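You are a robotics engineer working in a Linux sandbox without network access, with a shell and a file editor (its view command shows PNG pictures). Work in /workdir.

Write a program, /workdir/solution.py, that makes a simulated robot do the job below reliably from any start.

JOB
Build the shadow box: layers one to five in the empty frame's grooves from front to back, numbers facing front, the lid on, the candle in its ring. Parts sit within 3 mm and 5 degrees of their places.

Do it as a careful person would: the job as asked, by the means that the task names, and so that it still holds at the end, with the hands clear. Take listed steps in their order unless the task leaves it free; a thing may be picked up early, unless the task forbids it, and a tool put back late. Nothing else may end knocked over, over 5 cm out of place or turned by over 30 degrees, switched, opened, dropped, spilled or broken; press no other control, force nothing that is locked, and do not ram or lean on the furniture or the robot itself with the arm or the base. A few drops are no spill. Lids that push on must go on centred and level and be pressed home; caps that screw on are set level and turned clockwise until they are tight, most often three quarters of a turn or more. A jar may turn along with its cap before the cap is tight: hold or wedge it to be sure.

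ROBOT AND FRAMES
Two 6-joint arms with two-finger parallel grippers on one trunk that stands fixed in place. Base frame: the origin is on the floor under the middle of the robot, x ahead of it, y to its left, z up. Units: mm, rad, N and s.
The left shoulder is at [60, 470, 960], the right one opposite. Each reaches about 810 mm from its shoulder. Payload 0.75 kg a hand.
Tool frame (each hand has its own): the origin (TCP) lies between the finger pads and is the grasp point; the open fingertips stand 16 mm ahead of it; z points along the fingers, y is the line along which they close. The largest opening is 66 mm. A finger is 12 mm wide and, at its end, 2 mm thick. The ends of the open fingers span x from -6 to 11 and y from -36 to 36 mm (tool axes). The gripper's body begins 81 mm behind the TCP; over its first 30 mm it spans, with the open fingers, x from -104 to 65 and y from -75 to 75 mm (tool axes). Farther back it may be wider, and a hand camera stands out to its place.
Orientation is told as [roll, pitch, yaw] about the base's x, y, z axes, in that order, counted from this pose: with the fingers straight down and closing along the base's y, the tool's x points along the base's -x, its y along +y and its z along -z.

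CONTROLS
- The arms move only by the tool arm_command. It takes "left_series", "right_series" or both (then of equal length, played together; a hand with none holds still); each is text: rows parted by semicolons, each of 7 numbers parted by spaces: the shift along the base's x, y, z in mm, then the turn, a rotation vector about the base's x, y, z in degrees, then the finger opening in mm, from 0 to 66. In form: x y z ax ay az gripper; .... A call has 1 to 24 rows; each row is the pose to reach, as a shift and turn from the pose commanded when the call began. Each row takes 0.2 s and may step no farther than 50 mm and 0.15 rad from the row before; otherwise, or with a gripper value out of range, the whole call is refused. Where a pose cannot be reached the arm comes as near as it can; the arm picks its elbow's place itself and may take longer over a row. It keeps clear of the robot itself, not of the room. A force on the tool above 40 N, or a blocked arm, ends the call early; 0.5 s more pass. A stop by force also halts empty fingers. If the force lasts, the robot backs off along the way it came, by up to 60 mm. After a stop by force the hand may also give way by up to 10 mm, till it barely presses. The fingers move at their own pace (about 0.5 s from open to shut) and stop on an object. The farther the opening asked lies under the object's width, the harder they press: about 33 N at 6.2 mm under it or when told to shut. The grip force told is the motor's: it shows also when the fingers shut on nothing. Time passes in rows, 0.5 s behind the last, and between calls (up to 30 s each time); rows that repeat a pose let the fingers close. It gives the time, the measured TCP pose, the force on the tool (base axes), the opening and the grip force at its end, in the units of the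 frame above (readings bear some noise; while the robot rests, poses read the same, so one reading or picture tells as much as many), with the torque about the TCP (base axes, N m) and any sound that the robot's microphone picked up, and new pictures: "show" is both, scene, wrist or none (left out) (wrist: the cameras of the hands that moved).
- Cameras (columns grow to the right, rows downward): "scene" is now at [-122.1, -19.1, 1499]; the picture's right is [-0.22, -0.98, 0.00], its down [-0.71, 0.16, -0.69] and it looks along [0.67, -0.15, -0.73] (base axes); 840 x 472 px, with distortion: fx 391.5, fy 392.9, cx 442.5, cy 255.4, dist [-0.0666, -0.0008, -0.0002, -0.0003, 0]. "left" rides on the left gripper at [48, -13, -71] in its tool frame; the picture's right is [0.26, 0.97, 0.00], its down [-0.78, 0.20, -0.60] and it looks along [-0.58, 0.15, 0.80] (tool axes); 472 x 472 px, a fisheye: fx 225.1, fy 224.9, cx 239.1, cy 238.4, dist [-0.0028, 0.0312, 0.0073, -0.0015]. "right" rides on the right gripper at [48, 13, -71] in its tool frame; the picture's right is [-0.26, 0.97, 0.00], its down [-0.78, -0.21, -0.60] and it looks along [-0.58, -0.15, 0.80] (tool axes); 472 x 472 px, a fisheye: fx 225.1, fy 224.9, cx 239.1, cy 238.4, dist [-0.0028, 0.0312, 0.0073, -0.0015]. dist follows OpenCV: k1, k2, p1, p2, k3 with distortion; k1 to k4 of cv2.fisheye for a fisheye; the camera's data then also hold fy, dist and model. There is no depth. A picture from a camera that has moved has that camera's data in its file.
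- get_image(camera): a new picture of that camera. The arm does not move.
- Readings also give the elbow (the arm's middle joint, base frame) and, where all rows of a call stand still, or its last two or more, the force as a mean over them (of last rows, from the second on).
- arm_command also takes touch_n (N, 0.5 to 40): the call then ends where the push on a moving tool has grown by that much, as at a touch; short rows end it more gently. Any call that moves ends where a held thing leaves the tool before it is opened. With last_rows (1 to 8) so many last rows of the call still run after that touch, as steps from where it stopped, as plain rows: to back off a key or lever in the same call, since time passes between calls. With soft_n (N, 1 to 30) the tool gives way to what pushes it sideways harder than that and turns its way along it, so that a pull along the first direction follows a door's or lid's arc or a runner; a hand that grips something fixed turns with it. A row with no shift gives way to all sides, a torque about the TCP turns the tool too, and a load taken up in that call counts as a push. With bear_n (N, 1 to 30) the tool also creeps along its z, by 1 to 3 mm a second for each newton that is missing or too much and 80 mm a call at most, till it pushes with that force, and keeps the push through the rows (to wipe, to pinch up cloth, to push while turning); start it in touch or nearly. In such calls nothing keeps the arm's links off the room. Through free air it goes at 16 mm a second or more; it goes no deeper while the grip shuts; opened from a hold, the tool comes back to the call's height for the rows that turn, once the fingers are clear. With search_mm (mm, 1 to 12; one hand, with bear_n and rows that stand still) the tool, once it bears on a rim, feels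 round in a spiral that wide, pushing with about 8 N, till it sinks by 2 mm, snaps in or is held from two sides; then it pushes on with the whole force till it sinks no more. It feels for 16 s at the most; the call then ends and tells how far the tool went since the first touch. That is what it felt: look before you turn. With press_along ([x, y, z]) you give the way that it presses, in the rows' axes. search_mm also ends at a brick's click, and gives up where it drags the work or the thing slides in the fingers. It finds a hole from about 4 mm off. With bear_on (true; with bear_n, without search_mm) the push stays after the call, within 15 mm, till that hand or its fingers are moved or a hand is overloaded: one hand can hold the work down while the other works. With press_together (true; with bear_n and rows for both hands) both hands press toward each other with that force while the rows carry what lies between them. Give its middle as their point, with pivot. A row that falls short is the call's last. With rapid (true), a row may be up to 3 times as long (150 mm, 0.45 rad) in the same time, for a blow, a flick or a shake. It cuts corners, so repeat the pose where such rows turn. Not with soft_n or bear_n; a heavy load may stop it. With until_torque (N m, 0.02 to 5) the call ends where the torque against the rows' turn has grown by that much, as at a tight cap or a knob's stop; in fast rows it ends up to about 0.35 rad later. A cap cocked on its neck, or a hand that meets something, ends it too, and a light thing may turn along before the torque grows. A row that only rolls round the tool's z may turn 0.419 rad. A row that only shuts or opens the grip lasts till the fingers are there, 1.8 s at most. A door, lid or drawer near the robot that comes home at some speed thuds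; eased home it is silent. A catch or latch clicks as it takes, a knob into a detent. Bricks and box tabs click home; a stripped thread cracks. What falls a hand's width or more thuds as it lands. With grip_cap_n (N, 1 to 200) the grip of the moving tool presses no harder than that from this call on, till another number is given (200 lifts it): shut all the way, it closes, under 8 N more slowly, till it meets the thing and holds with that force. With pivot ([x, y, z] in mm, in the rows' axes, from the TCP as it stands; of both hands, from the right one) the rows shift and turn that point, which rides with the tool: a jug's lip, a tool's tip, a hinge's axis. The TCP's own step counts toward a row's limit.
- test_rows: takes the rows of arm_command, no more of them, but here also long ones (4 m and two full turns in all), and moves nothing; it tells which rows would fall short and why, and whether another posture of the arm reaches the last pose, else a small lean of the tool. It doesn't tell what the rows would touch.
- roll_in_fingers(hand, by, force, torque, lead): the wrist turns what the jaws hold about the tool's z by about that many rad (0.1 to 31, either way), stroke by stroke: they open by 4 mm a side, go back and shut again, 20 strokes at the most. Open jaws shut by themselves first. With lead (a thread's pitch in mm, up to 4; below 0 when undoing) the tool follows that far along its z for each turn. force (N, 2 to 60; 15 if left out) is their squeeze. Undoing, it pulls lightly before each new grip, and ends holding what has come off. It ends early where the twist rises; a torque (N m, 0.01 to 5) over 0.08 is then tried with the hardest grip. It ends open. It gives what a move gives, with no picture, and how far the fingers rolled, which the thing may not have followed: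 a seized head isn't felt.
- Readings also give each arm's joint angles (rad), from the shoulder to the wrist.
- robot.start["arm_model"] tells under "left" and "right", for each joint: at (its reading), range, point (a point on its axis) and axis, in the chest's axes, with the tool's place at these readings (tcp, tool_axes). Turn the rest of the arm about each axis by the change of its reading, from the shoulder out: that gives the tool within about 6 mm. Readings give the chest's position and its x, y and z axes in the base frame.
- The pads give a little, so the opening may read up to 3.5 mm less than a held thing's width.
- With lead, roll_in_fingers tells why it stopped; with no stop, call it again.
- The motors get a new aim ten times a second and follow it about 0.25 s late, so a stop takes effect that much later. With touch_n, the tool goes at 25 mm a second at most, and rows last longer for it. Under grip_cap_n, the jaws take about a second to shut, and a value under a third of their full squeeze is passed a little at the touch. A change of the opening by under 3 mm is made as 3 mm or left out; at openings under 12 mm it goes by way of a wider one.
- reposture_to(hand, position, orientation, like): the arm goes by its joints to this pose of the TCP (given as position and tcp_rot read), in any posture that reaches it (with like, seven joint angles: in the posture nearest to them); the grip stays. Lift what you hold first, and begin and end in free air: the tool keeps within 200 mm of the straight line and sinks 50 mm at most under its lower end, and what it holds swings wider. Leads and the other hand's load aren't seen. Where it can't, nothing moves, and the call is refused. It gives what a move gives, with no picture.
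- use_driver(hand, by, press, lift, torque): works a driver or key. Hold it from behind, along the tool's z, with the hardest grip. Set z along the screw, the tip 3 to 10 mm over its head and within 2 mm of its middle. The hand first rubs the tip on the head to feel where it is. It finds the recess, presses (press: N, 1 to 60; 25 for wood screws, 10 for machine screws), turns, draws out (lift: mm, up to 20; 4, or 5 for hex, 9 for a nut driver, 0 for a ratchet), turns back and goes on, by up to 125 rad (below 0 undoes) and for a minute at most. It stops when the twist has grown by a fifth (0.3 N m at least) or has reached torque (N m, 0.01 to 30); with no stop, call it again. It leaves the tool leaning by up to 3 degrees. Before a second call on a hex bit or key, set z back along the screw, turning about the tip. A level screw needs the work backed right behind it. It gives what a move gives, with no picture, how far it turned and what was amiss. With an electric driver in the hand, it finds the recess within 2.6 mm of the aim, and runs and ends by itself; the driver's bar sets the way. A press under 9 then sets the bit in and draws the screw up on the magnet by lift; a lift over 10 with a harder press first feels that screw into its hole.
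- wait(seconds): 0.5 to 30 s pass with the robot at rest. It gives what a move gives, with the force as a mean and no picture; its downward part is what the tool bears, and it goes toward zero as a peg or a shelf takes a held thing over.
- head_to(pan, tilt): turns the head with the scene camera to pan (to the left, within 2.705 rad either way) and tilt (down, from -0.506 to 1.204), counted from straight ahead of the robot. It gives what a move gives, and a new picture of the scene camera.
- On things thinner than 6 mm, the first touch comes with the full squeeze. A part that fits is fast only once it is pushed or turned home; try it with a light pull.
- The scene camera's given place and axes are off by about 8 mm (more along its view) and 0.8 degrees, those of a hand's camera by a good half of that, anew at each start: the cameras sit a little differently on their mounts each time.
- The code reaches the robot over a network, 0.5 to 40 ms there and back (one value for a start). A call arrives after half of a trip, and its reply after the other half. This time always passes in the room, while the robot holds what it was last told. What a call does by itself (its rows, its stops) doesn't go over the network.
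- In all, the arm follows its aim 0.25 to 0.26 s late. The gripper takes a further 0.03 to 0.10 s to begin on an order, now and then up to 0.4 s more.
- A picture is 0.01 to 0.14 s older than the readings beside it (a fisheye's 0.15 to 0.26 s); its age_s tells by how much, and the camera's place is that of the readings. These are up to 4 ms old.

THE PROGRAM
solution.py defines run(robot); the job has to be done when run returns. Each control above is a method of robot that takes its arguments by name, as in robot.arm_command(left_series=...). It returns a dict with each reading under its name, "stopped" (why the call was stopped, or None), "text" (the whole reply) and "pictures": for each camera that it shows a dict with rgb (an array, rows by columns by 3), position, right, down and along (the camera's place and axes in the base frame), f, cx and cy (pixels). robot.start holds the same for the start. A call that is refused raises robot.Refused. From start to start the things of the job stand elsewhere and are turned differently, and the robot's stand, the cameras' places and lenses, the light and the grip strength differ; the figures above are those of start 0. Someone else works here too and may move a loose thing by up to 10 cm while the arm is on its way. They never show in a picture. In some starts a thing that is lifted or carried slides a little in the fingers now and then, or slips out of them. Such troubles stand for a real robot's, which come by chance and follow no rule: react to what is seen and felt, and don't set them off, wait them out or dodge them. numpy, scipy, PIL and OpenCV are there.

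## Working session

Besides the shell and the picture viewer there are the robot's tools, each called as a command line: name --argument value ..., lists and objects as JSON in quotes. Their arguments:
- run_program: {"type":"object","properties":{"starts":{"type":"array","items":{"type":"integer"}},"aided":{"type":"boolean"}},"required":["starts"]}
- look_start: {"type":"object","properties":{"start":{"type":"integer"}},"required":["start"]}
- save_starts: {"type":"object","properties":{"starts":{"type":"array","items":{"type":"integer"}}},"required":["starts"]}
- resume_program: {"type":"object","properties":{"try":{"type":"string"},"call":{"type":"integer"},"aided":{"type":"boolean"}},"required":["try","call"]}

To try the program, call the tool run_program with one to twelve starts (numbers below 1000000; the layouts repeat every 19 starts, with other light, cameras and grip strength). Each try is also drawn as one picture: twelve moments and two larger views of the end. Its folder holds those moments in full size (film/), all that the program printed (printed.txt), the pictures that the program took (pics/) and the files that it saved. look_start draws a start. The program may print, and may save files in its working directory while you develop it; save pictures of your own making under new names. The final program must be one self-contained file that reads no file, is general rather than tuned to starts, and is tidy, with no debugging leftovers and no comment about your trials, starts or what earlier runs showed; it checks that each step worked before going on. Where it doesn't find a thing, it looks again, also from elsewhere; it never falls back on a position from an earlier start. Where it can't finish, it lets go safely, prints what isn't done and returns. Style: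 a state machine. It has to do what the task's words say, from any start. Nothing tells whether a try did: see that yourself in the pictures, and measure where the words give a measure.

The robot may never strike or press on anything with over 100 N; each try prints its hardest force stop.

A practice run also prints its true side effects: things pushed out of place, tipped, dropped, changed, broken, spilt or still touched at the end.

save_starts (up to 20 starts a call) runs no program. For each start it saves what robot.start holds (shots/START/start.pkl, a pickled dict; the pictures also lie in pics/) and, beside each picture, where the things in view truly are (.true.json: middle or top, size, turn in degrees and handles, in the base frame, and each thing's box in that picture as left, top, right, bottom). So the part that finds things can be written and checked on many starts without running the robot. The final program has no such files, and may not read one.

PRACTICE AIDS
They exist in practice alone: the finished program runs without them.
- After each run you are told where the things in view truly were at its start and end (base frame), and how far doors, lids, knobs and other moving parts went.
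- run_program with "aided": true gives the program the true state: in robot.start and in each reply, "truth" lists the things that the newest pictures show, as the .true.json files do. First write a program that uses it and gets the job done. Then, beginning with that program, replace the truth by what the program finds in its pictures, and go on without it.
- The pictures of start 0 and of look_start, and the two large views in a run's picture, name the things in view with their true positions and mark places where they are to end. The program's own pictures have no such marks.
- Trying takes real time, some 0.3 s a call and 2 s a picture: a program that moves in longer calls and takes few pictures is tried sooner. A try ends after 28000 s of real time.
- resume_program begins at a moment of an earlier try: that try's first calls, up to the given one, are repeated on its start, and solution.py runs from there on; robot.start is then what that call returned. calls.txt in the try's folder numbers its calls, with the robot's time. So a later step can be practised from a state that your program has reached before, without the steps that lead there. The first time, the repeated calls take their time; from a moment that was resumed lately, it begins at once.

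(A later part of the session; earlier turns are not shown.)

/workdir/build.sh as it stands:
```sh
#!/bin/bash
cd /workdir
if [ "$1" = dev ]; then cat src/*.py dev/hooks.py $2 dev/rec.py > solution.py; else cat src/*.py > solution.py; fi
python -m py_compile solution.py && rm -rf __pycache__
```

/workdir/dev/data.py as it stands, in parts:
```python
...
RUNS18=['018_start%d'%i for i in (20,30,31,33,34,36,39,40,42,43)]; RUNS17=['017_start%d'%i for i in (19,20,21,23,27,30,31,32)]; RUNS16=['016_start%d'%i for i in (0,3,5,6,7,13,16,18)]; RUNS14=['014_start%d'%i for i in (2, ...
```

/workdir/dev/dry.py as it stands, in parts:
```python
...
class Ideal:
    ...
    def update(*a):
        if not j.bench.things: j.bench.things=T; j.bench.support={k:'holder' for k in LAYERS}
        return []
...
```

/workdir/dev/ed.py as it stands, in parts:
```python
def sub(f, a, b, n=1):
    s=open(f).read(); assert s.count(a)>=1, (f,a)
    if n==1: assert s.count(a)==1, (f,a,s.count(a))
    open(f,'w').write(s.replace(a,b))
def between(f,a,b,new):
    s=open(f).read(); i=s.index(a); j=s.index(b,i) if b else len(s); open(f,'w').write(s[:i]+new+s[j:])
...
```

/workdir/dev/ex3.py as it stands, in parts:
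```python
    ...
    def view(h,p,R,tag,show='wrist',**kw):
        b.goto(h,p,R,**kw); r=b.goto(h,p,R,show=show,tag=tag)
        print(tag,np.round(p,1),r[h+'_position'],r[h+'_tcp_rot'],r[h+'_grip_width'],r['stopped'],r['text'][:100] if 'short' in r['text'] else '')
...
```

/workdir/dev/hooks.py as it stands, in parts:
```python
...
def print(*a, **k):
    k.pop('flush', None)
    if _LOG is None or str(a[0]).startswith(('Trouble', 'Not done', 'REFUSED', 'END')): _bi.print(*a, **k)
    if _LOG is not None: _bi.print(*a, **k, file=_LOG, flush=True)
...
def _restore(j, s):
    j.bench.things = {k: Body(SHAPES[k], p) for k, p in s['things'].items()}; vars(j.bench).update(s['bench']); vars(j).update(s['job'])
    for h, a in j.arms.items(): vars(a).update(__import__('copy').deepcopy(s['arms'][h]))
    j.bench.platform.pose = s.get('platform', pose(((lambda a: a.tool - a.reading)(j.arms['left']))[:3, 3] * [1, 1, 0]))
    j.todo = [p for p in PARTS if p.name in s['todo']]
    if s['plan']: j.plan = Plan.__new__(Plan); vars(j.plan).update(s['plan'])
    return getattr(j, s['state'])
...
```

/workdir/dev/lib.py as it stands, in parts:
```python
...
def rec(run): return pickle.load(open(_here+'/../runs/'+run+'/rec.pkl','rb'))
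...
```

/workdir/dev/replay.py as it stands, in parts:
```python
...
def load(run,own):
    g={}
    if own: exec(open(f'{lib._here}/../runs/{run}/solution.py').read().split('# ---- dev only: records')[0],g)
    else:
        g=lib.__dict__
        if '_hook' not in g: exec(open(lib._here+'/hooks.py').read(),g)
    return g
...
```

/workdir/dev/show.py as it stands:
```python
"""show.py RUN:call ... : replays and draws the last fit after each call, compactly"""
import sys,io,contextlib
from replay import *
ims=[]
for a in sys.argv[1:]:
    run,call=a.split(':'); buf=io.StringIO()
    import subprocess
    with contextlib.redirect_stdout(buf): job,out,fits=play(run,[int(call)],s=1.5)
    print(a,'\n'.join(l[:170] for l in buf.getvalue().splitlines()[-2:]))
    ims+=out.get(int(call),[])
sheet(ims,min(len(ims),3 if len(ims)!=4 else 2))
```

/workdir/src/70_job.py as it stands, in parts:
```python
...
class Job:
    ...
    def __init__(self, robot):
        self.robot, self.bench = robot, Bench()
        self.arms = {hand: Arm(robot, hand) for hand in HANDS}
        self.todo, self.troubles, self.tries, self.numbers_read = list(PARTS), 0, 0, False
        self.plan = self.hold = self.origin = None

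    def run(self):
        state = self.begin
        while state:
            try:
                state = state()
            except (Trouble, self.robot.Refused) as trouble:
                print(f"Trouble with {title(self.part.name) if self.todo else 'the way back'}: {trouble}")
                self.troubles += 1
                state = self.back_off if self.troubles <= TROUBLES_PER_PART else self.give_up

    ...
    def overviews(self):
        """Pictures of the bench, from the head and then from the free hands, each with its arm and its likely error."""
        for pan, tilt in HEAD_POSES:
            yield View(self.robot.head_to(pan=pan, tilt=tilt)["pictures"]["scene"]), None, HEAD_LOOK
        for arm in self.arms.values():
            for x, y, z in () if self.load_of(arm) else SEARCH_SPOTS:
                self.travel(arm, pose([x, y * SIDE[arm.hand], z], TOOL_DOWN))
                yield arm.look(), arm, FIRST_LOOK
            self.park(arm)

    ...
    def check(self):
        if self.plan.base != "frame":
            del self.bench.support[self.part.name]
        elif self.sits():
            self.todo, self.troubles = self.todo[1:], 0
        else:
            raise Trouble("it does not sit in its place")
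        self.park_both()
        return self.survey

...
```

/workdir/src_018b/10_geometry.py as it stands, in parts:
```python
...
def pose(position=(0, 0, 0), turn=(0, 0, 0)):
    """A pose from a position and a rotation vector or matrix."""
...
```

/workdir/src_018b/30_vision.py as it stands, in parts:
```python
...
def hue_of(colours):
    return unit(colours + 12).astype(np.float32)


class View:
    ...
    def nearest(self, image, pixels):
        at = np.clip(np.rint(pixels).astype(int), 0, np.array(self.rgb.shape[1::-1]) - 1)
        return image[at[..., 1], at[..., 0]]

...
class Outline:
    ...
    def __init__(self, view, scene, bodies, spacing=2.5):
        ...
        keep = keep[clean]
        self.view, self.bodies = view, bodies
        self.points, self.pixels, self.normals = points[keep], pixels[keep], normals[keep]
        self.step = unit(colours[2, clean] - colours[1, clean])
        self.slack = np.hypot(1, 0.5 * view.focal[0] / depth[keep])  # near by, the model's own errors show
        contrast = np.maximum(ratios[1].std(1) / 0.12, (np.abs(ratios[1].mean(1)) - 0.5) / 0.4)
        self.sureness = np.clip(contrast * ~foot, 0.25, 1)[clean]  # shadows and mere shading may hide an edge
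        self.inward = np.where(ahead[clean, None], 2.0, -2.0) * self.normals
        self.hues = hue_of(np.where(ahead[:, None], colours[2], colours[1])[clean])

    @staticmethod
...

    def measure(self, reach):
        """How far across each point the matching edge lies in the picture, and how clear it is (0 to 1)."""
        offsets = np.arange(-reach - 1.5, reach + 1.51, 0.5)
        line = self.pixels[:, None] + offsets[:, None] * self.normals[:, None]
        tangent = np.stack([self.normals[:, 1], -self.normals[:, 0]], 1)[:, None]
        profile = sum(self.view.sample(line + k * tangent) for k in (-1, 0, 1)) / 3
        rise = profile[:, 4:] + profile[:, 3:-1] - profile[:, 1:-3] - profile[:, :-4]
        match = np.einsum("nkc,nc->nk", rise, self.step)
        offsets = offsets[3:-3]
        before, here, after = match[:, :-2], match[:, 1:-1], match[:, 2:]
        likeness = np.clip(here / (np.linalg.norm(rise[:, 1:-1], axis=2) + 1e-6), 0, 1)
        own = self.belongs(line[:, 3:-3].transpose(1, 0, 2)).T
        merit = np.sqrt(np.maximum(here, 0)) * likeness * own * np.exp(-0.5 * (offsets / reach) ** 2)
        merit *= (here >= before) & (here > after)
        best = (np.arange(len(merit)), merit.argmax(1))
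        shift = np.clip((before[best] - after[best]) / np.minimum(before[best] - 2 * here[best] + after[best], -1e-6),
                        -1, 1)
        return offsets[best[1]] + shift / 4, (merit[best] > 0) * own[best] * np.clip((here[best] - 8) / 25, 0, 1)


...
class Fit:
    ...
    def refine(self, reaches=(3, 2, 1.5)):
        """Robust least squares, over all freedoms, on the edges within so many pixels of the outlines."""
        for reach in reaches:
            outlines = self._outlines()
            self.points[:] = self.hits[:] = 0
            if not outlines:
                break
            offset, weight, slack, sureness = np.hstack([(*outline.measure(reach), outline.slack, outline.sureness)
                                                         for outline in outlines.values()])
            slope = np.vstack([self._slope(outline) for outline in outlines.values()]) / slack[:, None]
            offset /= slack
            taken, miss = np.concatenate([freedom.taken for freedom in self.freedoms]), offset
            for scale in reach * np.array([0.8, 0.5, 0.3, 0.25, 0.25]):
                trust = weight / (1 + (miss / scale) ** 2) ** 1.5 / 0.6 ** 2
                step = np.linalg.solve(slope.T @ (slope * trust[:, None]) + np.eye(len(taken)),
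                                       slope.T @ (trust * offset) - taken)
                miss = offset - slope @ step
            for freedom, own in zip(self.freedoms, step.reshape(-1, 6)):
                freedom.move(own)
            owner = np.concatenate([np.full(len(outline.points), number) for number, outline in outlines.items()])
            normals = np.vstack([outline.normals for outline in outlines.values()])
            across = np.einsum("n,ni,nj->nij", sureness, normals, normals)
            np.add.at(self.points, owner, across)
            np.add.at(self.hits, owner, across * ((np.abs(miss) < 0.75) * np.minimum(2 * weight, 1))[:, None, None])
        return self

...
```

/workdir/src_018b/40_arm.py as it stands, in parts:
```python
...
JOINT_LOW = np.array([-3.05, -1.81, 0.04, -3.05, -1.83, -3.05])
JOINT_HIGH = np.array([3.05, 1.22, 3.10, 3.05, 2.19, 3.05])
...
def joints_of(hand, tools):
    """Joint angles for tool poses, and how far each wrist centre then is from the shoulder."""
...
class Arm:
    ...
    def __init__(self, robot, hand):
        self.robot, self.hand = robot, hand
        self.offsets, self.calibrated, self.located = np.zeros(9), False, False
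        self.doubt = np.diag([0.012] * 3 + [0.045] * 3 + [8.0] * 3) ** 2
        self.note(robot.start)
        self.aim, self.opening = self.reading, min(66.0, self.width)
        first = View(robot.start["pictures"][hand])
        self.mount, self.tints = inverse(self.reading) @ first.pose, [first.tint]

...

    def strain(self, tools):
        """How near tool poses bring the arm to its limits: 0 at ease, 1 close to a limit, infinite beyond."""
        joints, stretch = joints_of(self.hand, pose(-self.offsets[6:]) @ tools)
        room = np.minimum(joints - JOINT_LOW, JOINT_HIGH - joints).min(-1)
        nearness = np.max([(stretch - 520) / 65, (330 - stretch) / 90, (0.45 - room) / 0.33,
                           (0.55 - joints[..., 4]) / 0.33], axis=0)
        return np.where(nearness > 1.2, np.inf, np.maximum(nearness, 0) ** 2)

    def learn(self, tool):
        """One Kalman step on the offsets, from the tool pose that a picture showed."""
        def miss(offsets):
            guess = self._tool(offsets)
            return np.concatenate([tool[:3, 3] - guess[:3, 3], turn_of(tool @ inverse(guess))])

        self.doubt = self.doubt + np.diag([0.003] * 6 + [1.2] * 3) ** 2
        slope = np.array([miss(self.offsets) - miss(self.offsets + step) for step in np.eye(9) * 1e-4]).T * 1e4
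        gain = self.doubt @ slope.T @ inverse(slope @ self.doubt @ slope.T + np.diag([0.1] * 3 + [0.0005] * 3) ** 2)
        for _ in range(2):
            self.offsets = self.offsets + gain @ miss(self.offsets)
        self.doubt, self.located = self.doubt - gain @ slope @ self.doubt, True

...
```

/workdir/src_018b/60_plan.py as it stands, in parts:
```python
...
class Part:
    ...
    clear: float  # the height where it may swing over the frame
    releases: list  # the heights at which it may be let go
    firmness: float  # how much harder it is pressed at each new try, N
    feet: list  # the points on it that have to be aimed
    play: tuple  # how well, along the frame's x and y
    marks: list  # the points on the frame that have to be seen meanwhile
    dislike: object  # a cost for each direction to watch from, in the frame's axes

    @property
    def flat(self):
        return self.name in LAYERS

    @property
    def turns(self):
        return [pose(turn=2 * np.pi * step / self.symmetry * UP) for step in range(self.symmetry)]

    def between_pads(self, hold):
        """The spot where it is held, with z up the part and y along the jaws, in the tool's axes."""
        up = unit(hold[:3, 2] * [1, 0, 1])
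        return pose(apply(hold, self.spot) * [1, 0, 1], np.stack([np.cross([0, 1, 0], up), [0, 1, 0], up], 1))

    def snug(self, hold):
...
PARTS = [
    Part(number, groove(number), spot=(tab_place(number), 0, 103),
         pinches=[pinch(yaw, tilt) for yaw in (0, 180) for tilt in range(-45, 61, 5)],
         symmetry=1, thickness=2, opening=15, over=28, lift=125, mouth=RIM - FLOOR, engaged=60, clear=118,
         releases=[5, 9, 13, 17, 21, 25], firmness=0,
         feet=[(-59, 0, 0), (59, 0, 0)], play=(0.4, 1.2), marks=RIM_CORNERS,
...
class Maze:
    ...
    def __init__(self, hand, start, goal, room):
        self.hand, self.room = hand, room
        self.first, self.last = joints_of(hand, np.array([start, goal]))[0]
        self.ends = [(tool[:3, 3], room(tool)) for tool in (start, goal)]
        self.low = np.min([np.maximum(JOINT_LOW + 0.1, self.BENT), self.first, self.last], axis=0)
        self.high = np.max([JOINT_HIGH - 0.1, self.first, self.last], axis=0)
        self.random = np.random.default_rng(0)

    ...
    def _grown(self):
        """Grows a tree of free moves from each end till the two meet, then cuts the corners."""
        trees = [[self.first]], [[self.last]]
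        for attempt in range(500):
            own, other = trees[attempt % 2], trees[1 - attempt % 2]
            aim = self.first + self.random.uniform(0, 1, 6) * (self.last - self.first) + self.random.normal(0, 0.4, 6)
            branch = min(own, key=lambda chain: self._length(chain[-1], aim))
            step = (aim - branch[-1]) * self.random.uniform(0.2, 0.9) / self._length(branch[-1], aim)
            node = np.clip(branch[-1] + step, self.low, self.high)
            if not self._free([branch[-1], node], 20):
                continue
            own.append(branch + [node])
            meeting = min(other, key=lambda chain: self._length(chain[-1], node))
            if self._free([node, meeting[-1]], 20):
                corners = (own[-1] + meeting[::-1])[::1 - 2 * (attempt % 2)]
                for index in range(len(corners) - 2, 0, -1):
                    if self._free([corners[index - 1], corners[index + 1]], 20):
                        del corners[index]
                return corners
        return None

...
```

```bash
cd /workdir/dev && cat > t41.py <<'E'
from lib import *
import sys
np.set_printoptions(suppress=True,precision=2,linewidth=200)
R=rec(sys.argv[1]); h=sys.argv[2]
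for i in range(int(sys.argv[3]),int(sys.argv[4])+1):
    n,k,r=R[i]
    if n!='arm_command': print(i,n); continue
    rows=k.get(h+'_series','').split(';')
    print(i,len(rows),rows[-1],'|',r[h+'_position'],r[h+'_contact_force'],r.get(h+'_joint angles'),r['stopped'])
    t=r['text']; print('    ',[l for l in t.splitlines() if not any(l.startswith(p) for p in ('left_','right_','time','chest','head'))][:4])
E
OMP_NUM_THREADS=1 python t41.py 019_start38 right 298 308 | cut -c1-420
```

```text
298 2 0.000 0.000 0.000 0.000 0.000 0.000 0.000 | [521.7, -297.0, 808.9] [-3.3, -2.2, 4.4] [0.426, 0.688, 0.0, 1.398, -0.187, 1.091, 1.679] None
     ["right joints allow a turn about the tool's z of: [1.396, -4.712]"]
299 12 0.017 0.784 115.206 0.931 -1.522 0.146 0.000 | [519.6, -299.0, 905.1] [0.5, -0.4, -3.6] [0.426, 0.55, 0.0, 1.3, -0.175, 1.33, 1.635] None
     ["right joints allow a turn about the tool's z of: [1.396, -4.538]"]
300 24 37.421 54.536 128.876 -5.861 -4.172 50.679 0.000 | [561.6, -243.1, 1047.2] [-8.3, -5.6, -4.4] [0.501, 0.618, 0.0, 0.717, -0.209, 1.627, 0.747] None
     ["right joints allow a turn about the tool's z of: [2.269, -3.665]"]
301 24 -24.245 59.149 -61.822 -13.171 17.530 84.048 0.000 | [538.0, -184.6, 986.2] [-6.9, -4.2, -2.7] [0.572, 0.913, 0.0, 0.358, -0.099, 1.89, -0.672] None
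     ["right joints allow a turn about the tool's z of: [3.665, -2.269]"]
302 24 -37.120 51.121 -60.260 0.101 15.279 85.878 0.000 | [525.0, -167.4, 964.4] [-2.1, -1.3, 0.4] [0.604, 1.018, 0.0, 0.229, -0.08, 1.976, -1.143] None
     ['right hand out of reach, approached as far as the arm can: row 9 (row 9: the arm is stretched; short by 4.0 mm and 0.07 rad)', "right joints allow a turn about the tool's z of: [4.189, -1.92]"]
303 24 -145.233 -294.763 114.048 2.333 -3.564 -71.255 0.000 | [382.0, -460.7, 1080.7] [5.1, 0.2, 2.1] [0.044, -0.093, 0.0, 1.609, -0.023, 1.67, -0.442] None
     ["right joints allow a turn about the tool's z of: [3.491, -2.618]"]
304 13 -122.180 -43.172 -43.505 0.938 -0.893 -26.962 0.000 | [256.9, -503.7, 1041.0] [2.9, 0.0, 1.2] [-0.168, -0.506, 0.0, 2.114, -0.003, 1.567, -0.176] None
     ["right joints allow a turn about the tool's z of: [3.142, -2.793]"]
305 head_to
306 24 179.419 57.593 82.287 -0.587 2.720 81.803 0.000 | [435.9, -446.6, 1119.9] [-4.7, -0.7, -3.5] [0.084, 0.12, 0.0, 1.22, -0.044, 1.855, -1.354] None
     ["right joints allow a turn about the tool's z of: [4.363, -1.571]"]
307 24 91.559 147.694 -64.254 1.438 6.828 77.896 0.000 | [528.4, -300.5, 1057.3] [-2.1, -1.3, -0.8] [0.372, 0.688, 0.0, 0.538, -0.07, 2.021, -2.445] None
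     ["right joints allow a turn about the tool's z of: [5.411, -0.524]"]
308 18 -59.108 189.326 -181.034 5.938 11.726 45.757 0.000 | [466.8, -111.5, 872.8] [-9.2, -6.7, -1.7] [0.702, 1.031, 0.0, 0.525, 0.058, 1.815, -2.899] None
     ["right joints allow a turn about the tool's z of: [5.934, 0.0]"]
```

```bash
cd /workdir/dev && cat ed.py; cat t28.py; cat t29.py; cat data.py; cat dry.py
```

```text
def sub(f, a, b, n=1):
    s=open(f).read(); assert s.count(a)>=1, (f,a)
    if n==1: assert s.count(a)==1, (f,a,s.count(a))
    open(f,'w').write(s.replace(a,b))
def between(f,a,b,new):
    s=open(f).read(); i=s.index(a); j=s.index(b,i) if b else len(s); open(f,'w').write(s[:i]+new+s[j:])
G,S,V,A,B,P,J=['/workdir/src/'+x+'.py' for x in ('10_geometry','20_shapes','30_vision','40_arm','50_bench','60_plan','70_job')]
H='/workdir/dev/hooks.py'
"""quality of right and wrong fits"""
from data import *
import sys,collections
rng=np.random.default_rng(1); S=collections.defaultdict(list)
runs=(RUNS18+RUNS17[2:])[int(sys.argv[1])::2]
for run in runs:
  for i,c in enumerate(cases(run,('grasp','lift','back_off','post_watcher'))):
    j,v,a=c['job'],c['view'],c['arm']
    if c['state']=='back_off' and (j.hold is not None or j.bench.support.get(j.part.name)=='frame'): continue
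    name=j.part.name; b=j.bench
    if b.support.get(name)=='hand':
        if name in LAYERS: b.support[name]='holder'
        else: del b.support[name]
    root=b.members(name)[0]; keep={n:t.pose.copy() for n,t in b.things.items()}; vp=v.pose.copy()
    near=[o for o in b.standing() if o=='mat' or np.linalg.norm(b.things[o].middle-b.things[root].middle)<260]
    if root=='holder' and name!=5 and i%4: continue
    for wrong in (0,1,2):
        for n in keep: b.things[n].pose=keep[n].copy()
        v.pose=vp.copy(); m=b.things[root].middle; ang=rng.uniform(0,6.3); d=rng.uniform(12,70)
        if wrong==2: ang=yaw_of(b.things[root].pose)+np.pi/2*rng.integers(4)
        if wrong:
            M=pose(m+[d*np.cos(ang),d*np.sin(ang),0],UP*rng.normal(0,.1)*(wrong==1))@pose(-m)
            for t in b.group(root): t.pose=M@t.pose
        fit,q=b.register(v,a.bodies(),j.other(a).bodies(),LATER_LOOK,near)
        some=[i for i,(_,bs) in enumerate(fit.sights) if bs[0] in b.group(root)]; mean=fit.quality_of(some)
        err=np.linalg.norm(apply(inverse(v.pose),b.things[name].middle)-apply(inverse(vp),Body(SHAPES[name],keep[name]).middle))
        S[root,'right' if err<3 or not wrong else 'wrong'].append((q.get(root,0),mean,err,run,c['call']))
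pickle.dump(dict(S),open('/tmp/S%s.pkl'%sys.argv[1],'wb'))
import pickle,numpy as np
A,B=[pickle.load(open('/tmp/S%d.pkl'%i,'rb')) for i in (0,1)]
for k in sorted(set(A)|set(B)):
    x=sorted(A.get(k,[])+B.get(k,[]),reverse=k[1]=='wrong'); print(k,len(x),' '.join('%.2f/%.2f(%.0f)'%e[:3] for e in x[:9]),'median %.2f'%x[len(x)//2][0], x[0][3:])
"""dataset of hand pictures with fitted states, from snapshots"""
from lib import *
import lib
class _R:
    def __init__(s,st): s.start=st
def cases(run,states=None):
    R=rec(run); sn=pickle.load(open(f'{lib._here}/../runs/{run}/snaps.pkl','rb')); done=set()
    for s in sn:
        if states and s['state'] not in states: continue
        for h in HANDS:
            k=s['call']
            while k>0 and not (R[k][0]=='get_image' and R[k][1]['camera']==h):
                if R[k][0]=='arm_command' and any(x.endswith('series') and (x.startswith(h) or s['job']['hold'] is not None) for x in R[k][1]): k=0
                k-=1
            if k<=8 or k in done or s['call']-k>2: continue
            done.add(k); j=Job(_R(R[0][2])); j.bench.things={n:Body(SHAPES[n],p.copy()) for n,p in s['things'].items()}; j.bench.support=dict(s['bench']['support']); j.bench.platform.pose=s.get('platform',pose())
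            for g,a in j.arms.items(): vars(a).update(s['arms'][g])
            a=j.arms[h]; v=View(R[k][2]['pictures'][h]); v.pose=a.tool@a.mount; v.tint=a.tints[0]
            j.hold=s['job']['hold']; j.todo=[p for p in PARTS if p.name in s['todo']]
            if s['plan']: j.plan=Plan.__new__(Plan); vars(j.plan).update({'base':'frame',**s['plan']})
            yield dict(run=run,call=k,state=s['state'],job=j,arm=a,view=v,truth={t['name']:t for t in R[k][2].get('truth') or []})
RUNS18=['018_start%d'%i for i in (20,30,31,33,34,36,39,40,42,43)]; RUNS17=['017_start%d'%i for i in (19,20,21,23,27,30,31,32)]; RUNS16=['016_start%d'%i for i in (0,3,5,6,7,13,16,18)]; RUNS14=['014_start%d'%i for i in (2,4,8,10)]
"""dry.py starts... : the job without vision on an ideal robot"""
from lib import *
import lib,sys,time
from t11 import truebodies
class Ideal:
    class Refused(Exception): pass
    def __init__(s,st): s.start=st; s.r=dict(st); s.rows=0
    def arm_command(s,**kw):
        for h in HANDS:
            if h+'_series' in kw:
                rows=np.array([x.split() for x in kw[h+'_series'].split(';')],float); s.rows+=len(rows); x=rows[-1]; T=readpose(s.r,h)
                T=pose(T[:3,3]+x[:3],(pose(turn=x[3:6]*DEG)@T)[:3,:3])
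                s.r[h+'_position']=T[:3,3]; s.r[h+'_tcp_rot']=Rotation.from_matrix(T[:3,:3]@R0).as_euler('xyz'); s.r[h+'_contact_force']=[0,0,0]; s.r[h+'_grip_width']=max(x[6],s.held.get(h,0) if x[6]==0 else 0)
        return {**s.r,'stopped':None}
    def head_to(s,**k): return s.start
    def get_image(s,**k): return s.start
def dry(s,move=None):
    r=Ideal(start(s)); r.held={}; j=Job(r); T=truebodies(s); out=[]
    if move: move(T)
    def update(*a):
        if not j.bench.things: j.bench.things=T; j.bench.support={k:'holder' for k in LAYERS}
        return []
    j.bench.update=update; j.bench.face_layers=lambda *a:None; j.locate=lambda *a:None; j.sits=lambda:True; j.watch=lambda:j.load_of(j.worker)
    for a in j.arms.values(): a.calibrate=lambda:None
    ch=j.choose; ca=j.post_watcher
    def choose():
        t=time.time(); n=ch(); p=j.plan; r.held={p.hand:j.part.thickness-1.5}; out.append('%s:%s%.0f/%d(%.0fs)'%(j.part.name,p.hand[0],np.arcsin(-p.grip[2,0])/DEG,p.release,time.time()-t)); return n
    def carry():
        n=ca(); e=apply(inverse(T['frame'].pose),(j.watcher.tool@j.watcher.mount)[:3,3])-apply(inverse(T['frame'].pose),j.seat(j.part.mouth)[:3,3]); out.append('[az%.0f el%.0f d%.0f]'%(np.arctan2(e[0],-e[1])/DEG,np.arcsin(unit(e)[2])/DEG,np.linalg.norm(e))); return n
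    j.choose=choose; j.post_watcher=carry
    t=time.time(); j.run(); print(s,'yaw %.0f'%(yaw_of(T['frame'].pose)/DEG),'LEFT %d'%len(j.todo) if j.todo else 'ok','%.0fs'%(time.time()-t),'rows',r.rows,' '.join(out),flush=True)
if __name__=='__main__':
    for s in map(int,sys.argv[1:]): dry(s)
```

```bash
cd /workdir/dev && python - <<'E'
from ed import *
sub(V,"""        self.hues = hue_of(np.where(ahead[:, None], colours[2], colours[1])[clean])
""","""        self.hues, self.outer_hues = hue_of(np.where(ahead[:, None], colours[[2, 1]], colours[[1, 2]])[:, clean])
""")
sub(V,"""    def measure(self, reach):""","""    def parts_hues(self):
        \"\"\"Whether the hue changes across each point as it should; unlike the brightness, it does so in shadow too.\"\"\"
        inner, outer = (self.view.nearest(self.view.hues, self.pixels + side * self.inward) for side in (1, -1))
        change = self.hues - self.outer_hues
        size = np.linalg.norm(change, axis=1)
        return (size > 0.2) & (np.linalg.norm(inner - outer - change, axis=1) < size / 2)

    def measure(self, reach):""")
sub(V,"""            offset, weight, slack, sureness = np.hstack([(*outline.measure(reach), outline.slack, outline.sureness)
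                                                         for outline in outlines.values()])
""","""            offset, weight, slack, sureness, parted = np.hstack(
                [(*outline.measure(reach), outline.slack, outline.sureness, outline.parts_hues())
                 for outline in outlines.values()])
""")
sub(V,"""            np.add.at(self.hits, owner, across * ((np.abs(miss) < 0.75) * np.minimum(2 * weight, 1))[:, None, None])
""","""            hits = np.maximum((np.abs(miss) < 0.75) * np.minimum(2 * weight, 1), 0.7 * parted)
            np.add.at(self.hits, owner, across * hits[:, None, None])
""")
s=open('data.py').read()
s+="RUNS19=['019_start%d'%i for i in (35,22,24,25,26,28,37,38,51,53)]\n"; open('data.py','w').write(s)
sub('t28.py',"(RUNS18+RUNS17[2:])","(RUNS19+RUNS18)")
E
export OMP_NUM_THREADS=1; python show.py 019_start35:210 | head; (timeout 560 python t28.py 0 & timeout 560 python t28.py 1; wait); python t29.py
```

```text
019_start35:210    reg mat 0.90 frame 0.83 holder 0.73 cam [-0.  -0.  -0.  -0.8 -0.4  0.1]
   [210] tool-grip [ 0.5  1.2 27.9] [ 0.3 -0.1  0.2]
('candle', 'right') 35 0.92/0.94(0) 0.93/0.94(0) 0.93/0.95(0) 0.94/0.95(0) 0.94/0.95(0) 0.94/0.95(0) 0.95/0.95(0) 0.95/0.95(0) 0.95/0.96(0) median 0.96 ('018_start42', 287)
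('candle', 'wrong') 19 0.13/0.20(29) 0.08/0.11(35) 0.06/0.07(17) 0.05/0.08(89) 0.05/0.05(52) 0.04/0.05(67) 0.03/0.07(16) 0.03/0.03(63) 0.03/0.06(50) median 0.02 ('018_start31', 288)
('holder', 'right') 135 0.20/0.55(1) 0.25/0.56(1) 0.30/0.36(2) 0.53/0.76(0) 0.54/0.77(0) 0.56/0.61(1) 0.56/0.76(0) 0.56/0.76(0) 0.57/0.76(0) median 0.82 ('019_start35', 246)
('holder', 'wrong') 87 0.40/0.46(42) 0.40/0.40(48) 0.36/0.39(70) 0.33/0.35(46) 0.33/0.41(40) 0.33/0.38(48) 0.32/0.38(42) 0.32/0.62(6) 0.32/0.40(12) median 0.19 ('018_start20', 187)
('lid', 'right') 40 0.93/0.96(0) 0.93/0.96(0) 0.94/0.96(0) 0.94/0.96(0) 0.94/0.96(0) 0.95/0.96(0) 0.95/0.96(0) 0.95/0.96(0) 0.96/0.99(0) median 0.98 ('018_start43', 249)
('lid', 'wrong') 14 0.31/0.70(69) 0.07/0.21(48) 0.07/0.18(46) 0.06/0.50(56) 0.06/0.45(43) 0.06/0.10(75) 0.06/0.55(13) 0.05/0.46(22) 0.05/0.43(33) median 0.05 ('019_start22', 266)
```

```bash
cd /workdir/dev && export OMP_NUM_THREADS=1; python - <<'E'
import pickle
A,B=[pickle.load(open('/tmp/S%d.pkl'%i,'rb')) for i in (0,1)]
k=('holder','right')
for e in sorted(A.get(k,[])+B.get(k,[]))[:8]: print(e)
E
python show.py 019_start35:219 019_start35:228 019_start35:237 019_start35:246 019_start35:255 019_start35:264 | cut -c1-150
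```

```text
(np.float64(0.20477013851515657), np.float64(0.5512482454581824), np.float64(0.6861033607637694), '019_start35', 246)
(np.float64(0.25408271523902143), np.float64(0.5554449730770982), np.float64(1.0279349772405468), '019_start35', 282)
(np.float64(0.3037403329327649), np.float64(0.36149920957635395), np.float64(2.4343917692667043), '018_start34', 211)
(np.float64(0.5333980200366296), np.float64(0.7640736801226103), np.float64(0.31724322253052445), '019_start35', 261)
(np.float64(0.5363633550198176), np.float64(0.7668620445738986), np.float64(0.36887049450576126), '019_start35', 261)
(np.float64(0.5581375338795527), np.float64(0.6086758612768863), np.float64(0.609828148244671), '019_start53', 13)
(np.float64(0.561260609922697), np.float64(0.758951633584491), np.float64(0.37461360742025457), '019_start35', 279)
(np.float64(0.564269932289832), np.float64(0.7606687830787865), np.float64(0.41197939299450365), '019_start35', 279)
019_start35:219    reg mat 0.93 frame 0.85 holder 0.74 cam [-0.1 -0.1  0.  -0.8 -0.6  0.5]
   [219] tool-grip [ 0.3  1.1 27.6] [ 0.  -0.1  0.2]
019_start35:228    reg mat 0.94 frame 0.85 holder 0.74 cam [-0.   0.1 -0.  -1.  -0.4  1. ]
   [228] tool-grip [ 1.5  1.  27.4] [-0.1  0.1 -0.2]
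019_start35:237    reg mat 0.95 frame 0.84 holder 0.71 cam [ 0.   0.   0.  -1.4 -1.  -0. ]
   [237] tool-grip [ 0.5  0.1 27.5] [-0.4  0.3  0.2]
019_start35:246    reg mat 0.97 frame 0.85 holder 0.73 cam [ 0.   0.1 -0.1 -1.  -0.5  0.1]
   [246] tool-grip [ 2.3  0.9 27.6] [-0.   0.  -0.3]
019_start35:255    reg mat 0.96 frame 0.85 holder 0.72 cam [-0.   0.  -0.1 -1.  -0.6  0.1]
   [255] tool-grip [ 2.   0.6 27. ] [-0.2 -0.3 -0.3]
019_start35:264    reg mat 0.96 frame 0.82 holder 0.73 cam [-0.1  0.  -0.1 -0.9 -0.6  0.6]
   [264] tool-grip [ 1.8  1.1 27.5] [ 0.  -0.3  0. ]
```

```bash
cd /workdir/dev && python - <<'E'
from ed import *
sub(A,"""        self.offsets, self.calibrated, self.located = np.zeros(9), False, False
""","""        self.offsets, self.calibrated, self.located = np.zeros(9), False, False
        self.mishaps = []  # the tool's pose at each trouble with the present part
""")
between(A,"    def strain(self","    def learn",'''    def strain(self, tools):
        """A cost for tool poses: 0 at ease, 1 close to a limit of the arm, infinite beyond.

        When troubles repeat, poses like those at which they came cost more, so that other ones are tried.
        """
        joints, stretch = joints_of(self.hand, pose(-self.offsets[6:]) @ tools)
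        room = np.minimum(joints - JOINT_LOW, JOINT_HIGH - joints).min(-1)
        nearness = np.max([(stretch - 520) / 65, (330 - stretch) / 90, (0.45 - room) / 0.33,
                           (0.55 - joints[..., 4]) / 0.33], axis=0)
        alike = sum(np.linalg.norm((tools - mishap) * [1, 1, 1, 0.003], axis=(-2, -1)) < 0.45
                    for mishap in self.mishaps[1:])
        return np.where(nearness > 1.2, np.inf, np.maximum(nearness, 0) ** 2) + 0.7 * alike

''')
sub(J,"""                self.troubles += 1
                state =""","""                for arm in self.arms.values():
                    arm.mishaps.append(arm.tool)
                state =""")
sub(J,"""        self.todo, self.troubles, self.tries, self.numbers_read = list(PARTS), 0, 0, False""","""        self.todo, self.tries, self.numbers_read = list(PARTS), 0, False""")
sub(J,"""    @property
    def pass_mark(self):""","""    @property
    def troubles(self):
        return len(self.arms["left"].mishaps)

    @property
    def pass_mark(self):""")
sub(J,"""            self.todo, self.troubles = self.todo[1:], 0
""","""            del self.todo[0]
            for arm in self.arms.values():
                arm.mishaps.clear()
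""")
sub(P,"""        self.low = np.min([np.maximum(JOINT_LOW + 0.1, self.BENT), self.first, self.last], axis=0)
""","""        self.low = np.min([JOINT_LOW + 0.1, self.first, self.last], axis=0)
""")
sub(P,"""            node = np.clip(branch[-1] + step, self.low, self.high)""","""            node = np.clip(branch[-1] + step, np.maximum(self.low, self.BENT), self.high)""")
sub(H,"vars(j).update(s['job'])","vars(j).update({k: v for k, v in s['job'].items() if k != 'troubles'})")
E
grep -n "_arched" -A8 ../src/60_plan.py | head -12; export OMP_NUM_THREADS=1; (timeout 560 python dry.py 0 2 4 6 8 10 12 14 16 18 > /tmp/d0 2>&1 & timeout 560 python dry.py 1 3 5 7 9 11 13 15 17 > /tmp/d1 2>&1; wait); cut -c1-44 /tmp/d0 /tmp/d1
```

```text
184:    def _arched(self):
185-        for rise in np.arange(6)[:, None] * [0, -0.08, 0, 0, 0.08, 0]:
186-            inner = [self.first + share * (self.last - self.first) + rise for share in (0.04, 0.96)]
187-            corners = [self.first, *np.clip(inner, self.low, self.high), self.last]
188-            if self._free(corners, 25):
189-                return corners
190-        return None
191-
192-    def _grown(self):
--
214:        corners = self._arched() or self._grown()
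215-        return corners and [tool_of(self.hand, joints) for joints in self._steps(corners)]
0 yaw -64 ok 13s rows 2240 1:l40/9(0s) [az15
2 yaw -173 ok 15s rows 2057 1:l-0/9(0s) [az-
4 yaw 99 ok 15s rows 2452 1:l-30/9(0s) [az-1
6 yaw -89 ok 12s rows 2336 1:l-35/9(0s) [az-
8 yaw -89 ok 24s rows 2286 1:l-0/9(0s) [az20
10 yaw -89 ok 15s rows 2364 1:l-15/9(0s) [az
12 yaw -89 ok 16s rows 2189 1:l10/9(0s) [az1
14 yaw 148 ok 14s rows 2143 1:l-20/9(0s) [az
16 yaw -90 ok 36s rows 2607 1:l-0/9(0s) [az0
18 yaw -171 ok 16s rows 2498 1:r-40/9(0s) [a
1 yaw -90 ok 14s rows 2073 1:l15/9(0s) [az17
3 yaw 133 ok 12s rows 2426 1:r-35/9(0s) [az7
5 yaw 164 ok 15s rows 2072 1:l-15/9(0s) [az1
7 yaw -90 ok 13s rows 2416 1:l-35/9(0s) [az-
9 yaw -90 ok 26s rows 2377 1:l-5/9(0s) [az11
11 yaw -91 ok 18s rows 2153 1:l5/9(0s) [az12
13 yaw -89 ok 13s rows 2446 1:l-30/9(0s) [az
15 yaw 136 ok 16s rows 2361 1:l20/9(0s) [az-
17 yaw 94 ok 17s rows 2560 1:l-30/9(0s) [az1
```

```bash
cd /workdir && ./build.sh dev
```

```text
(no output)
```

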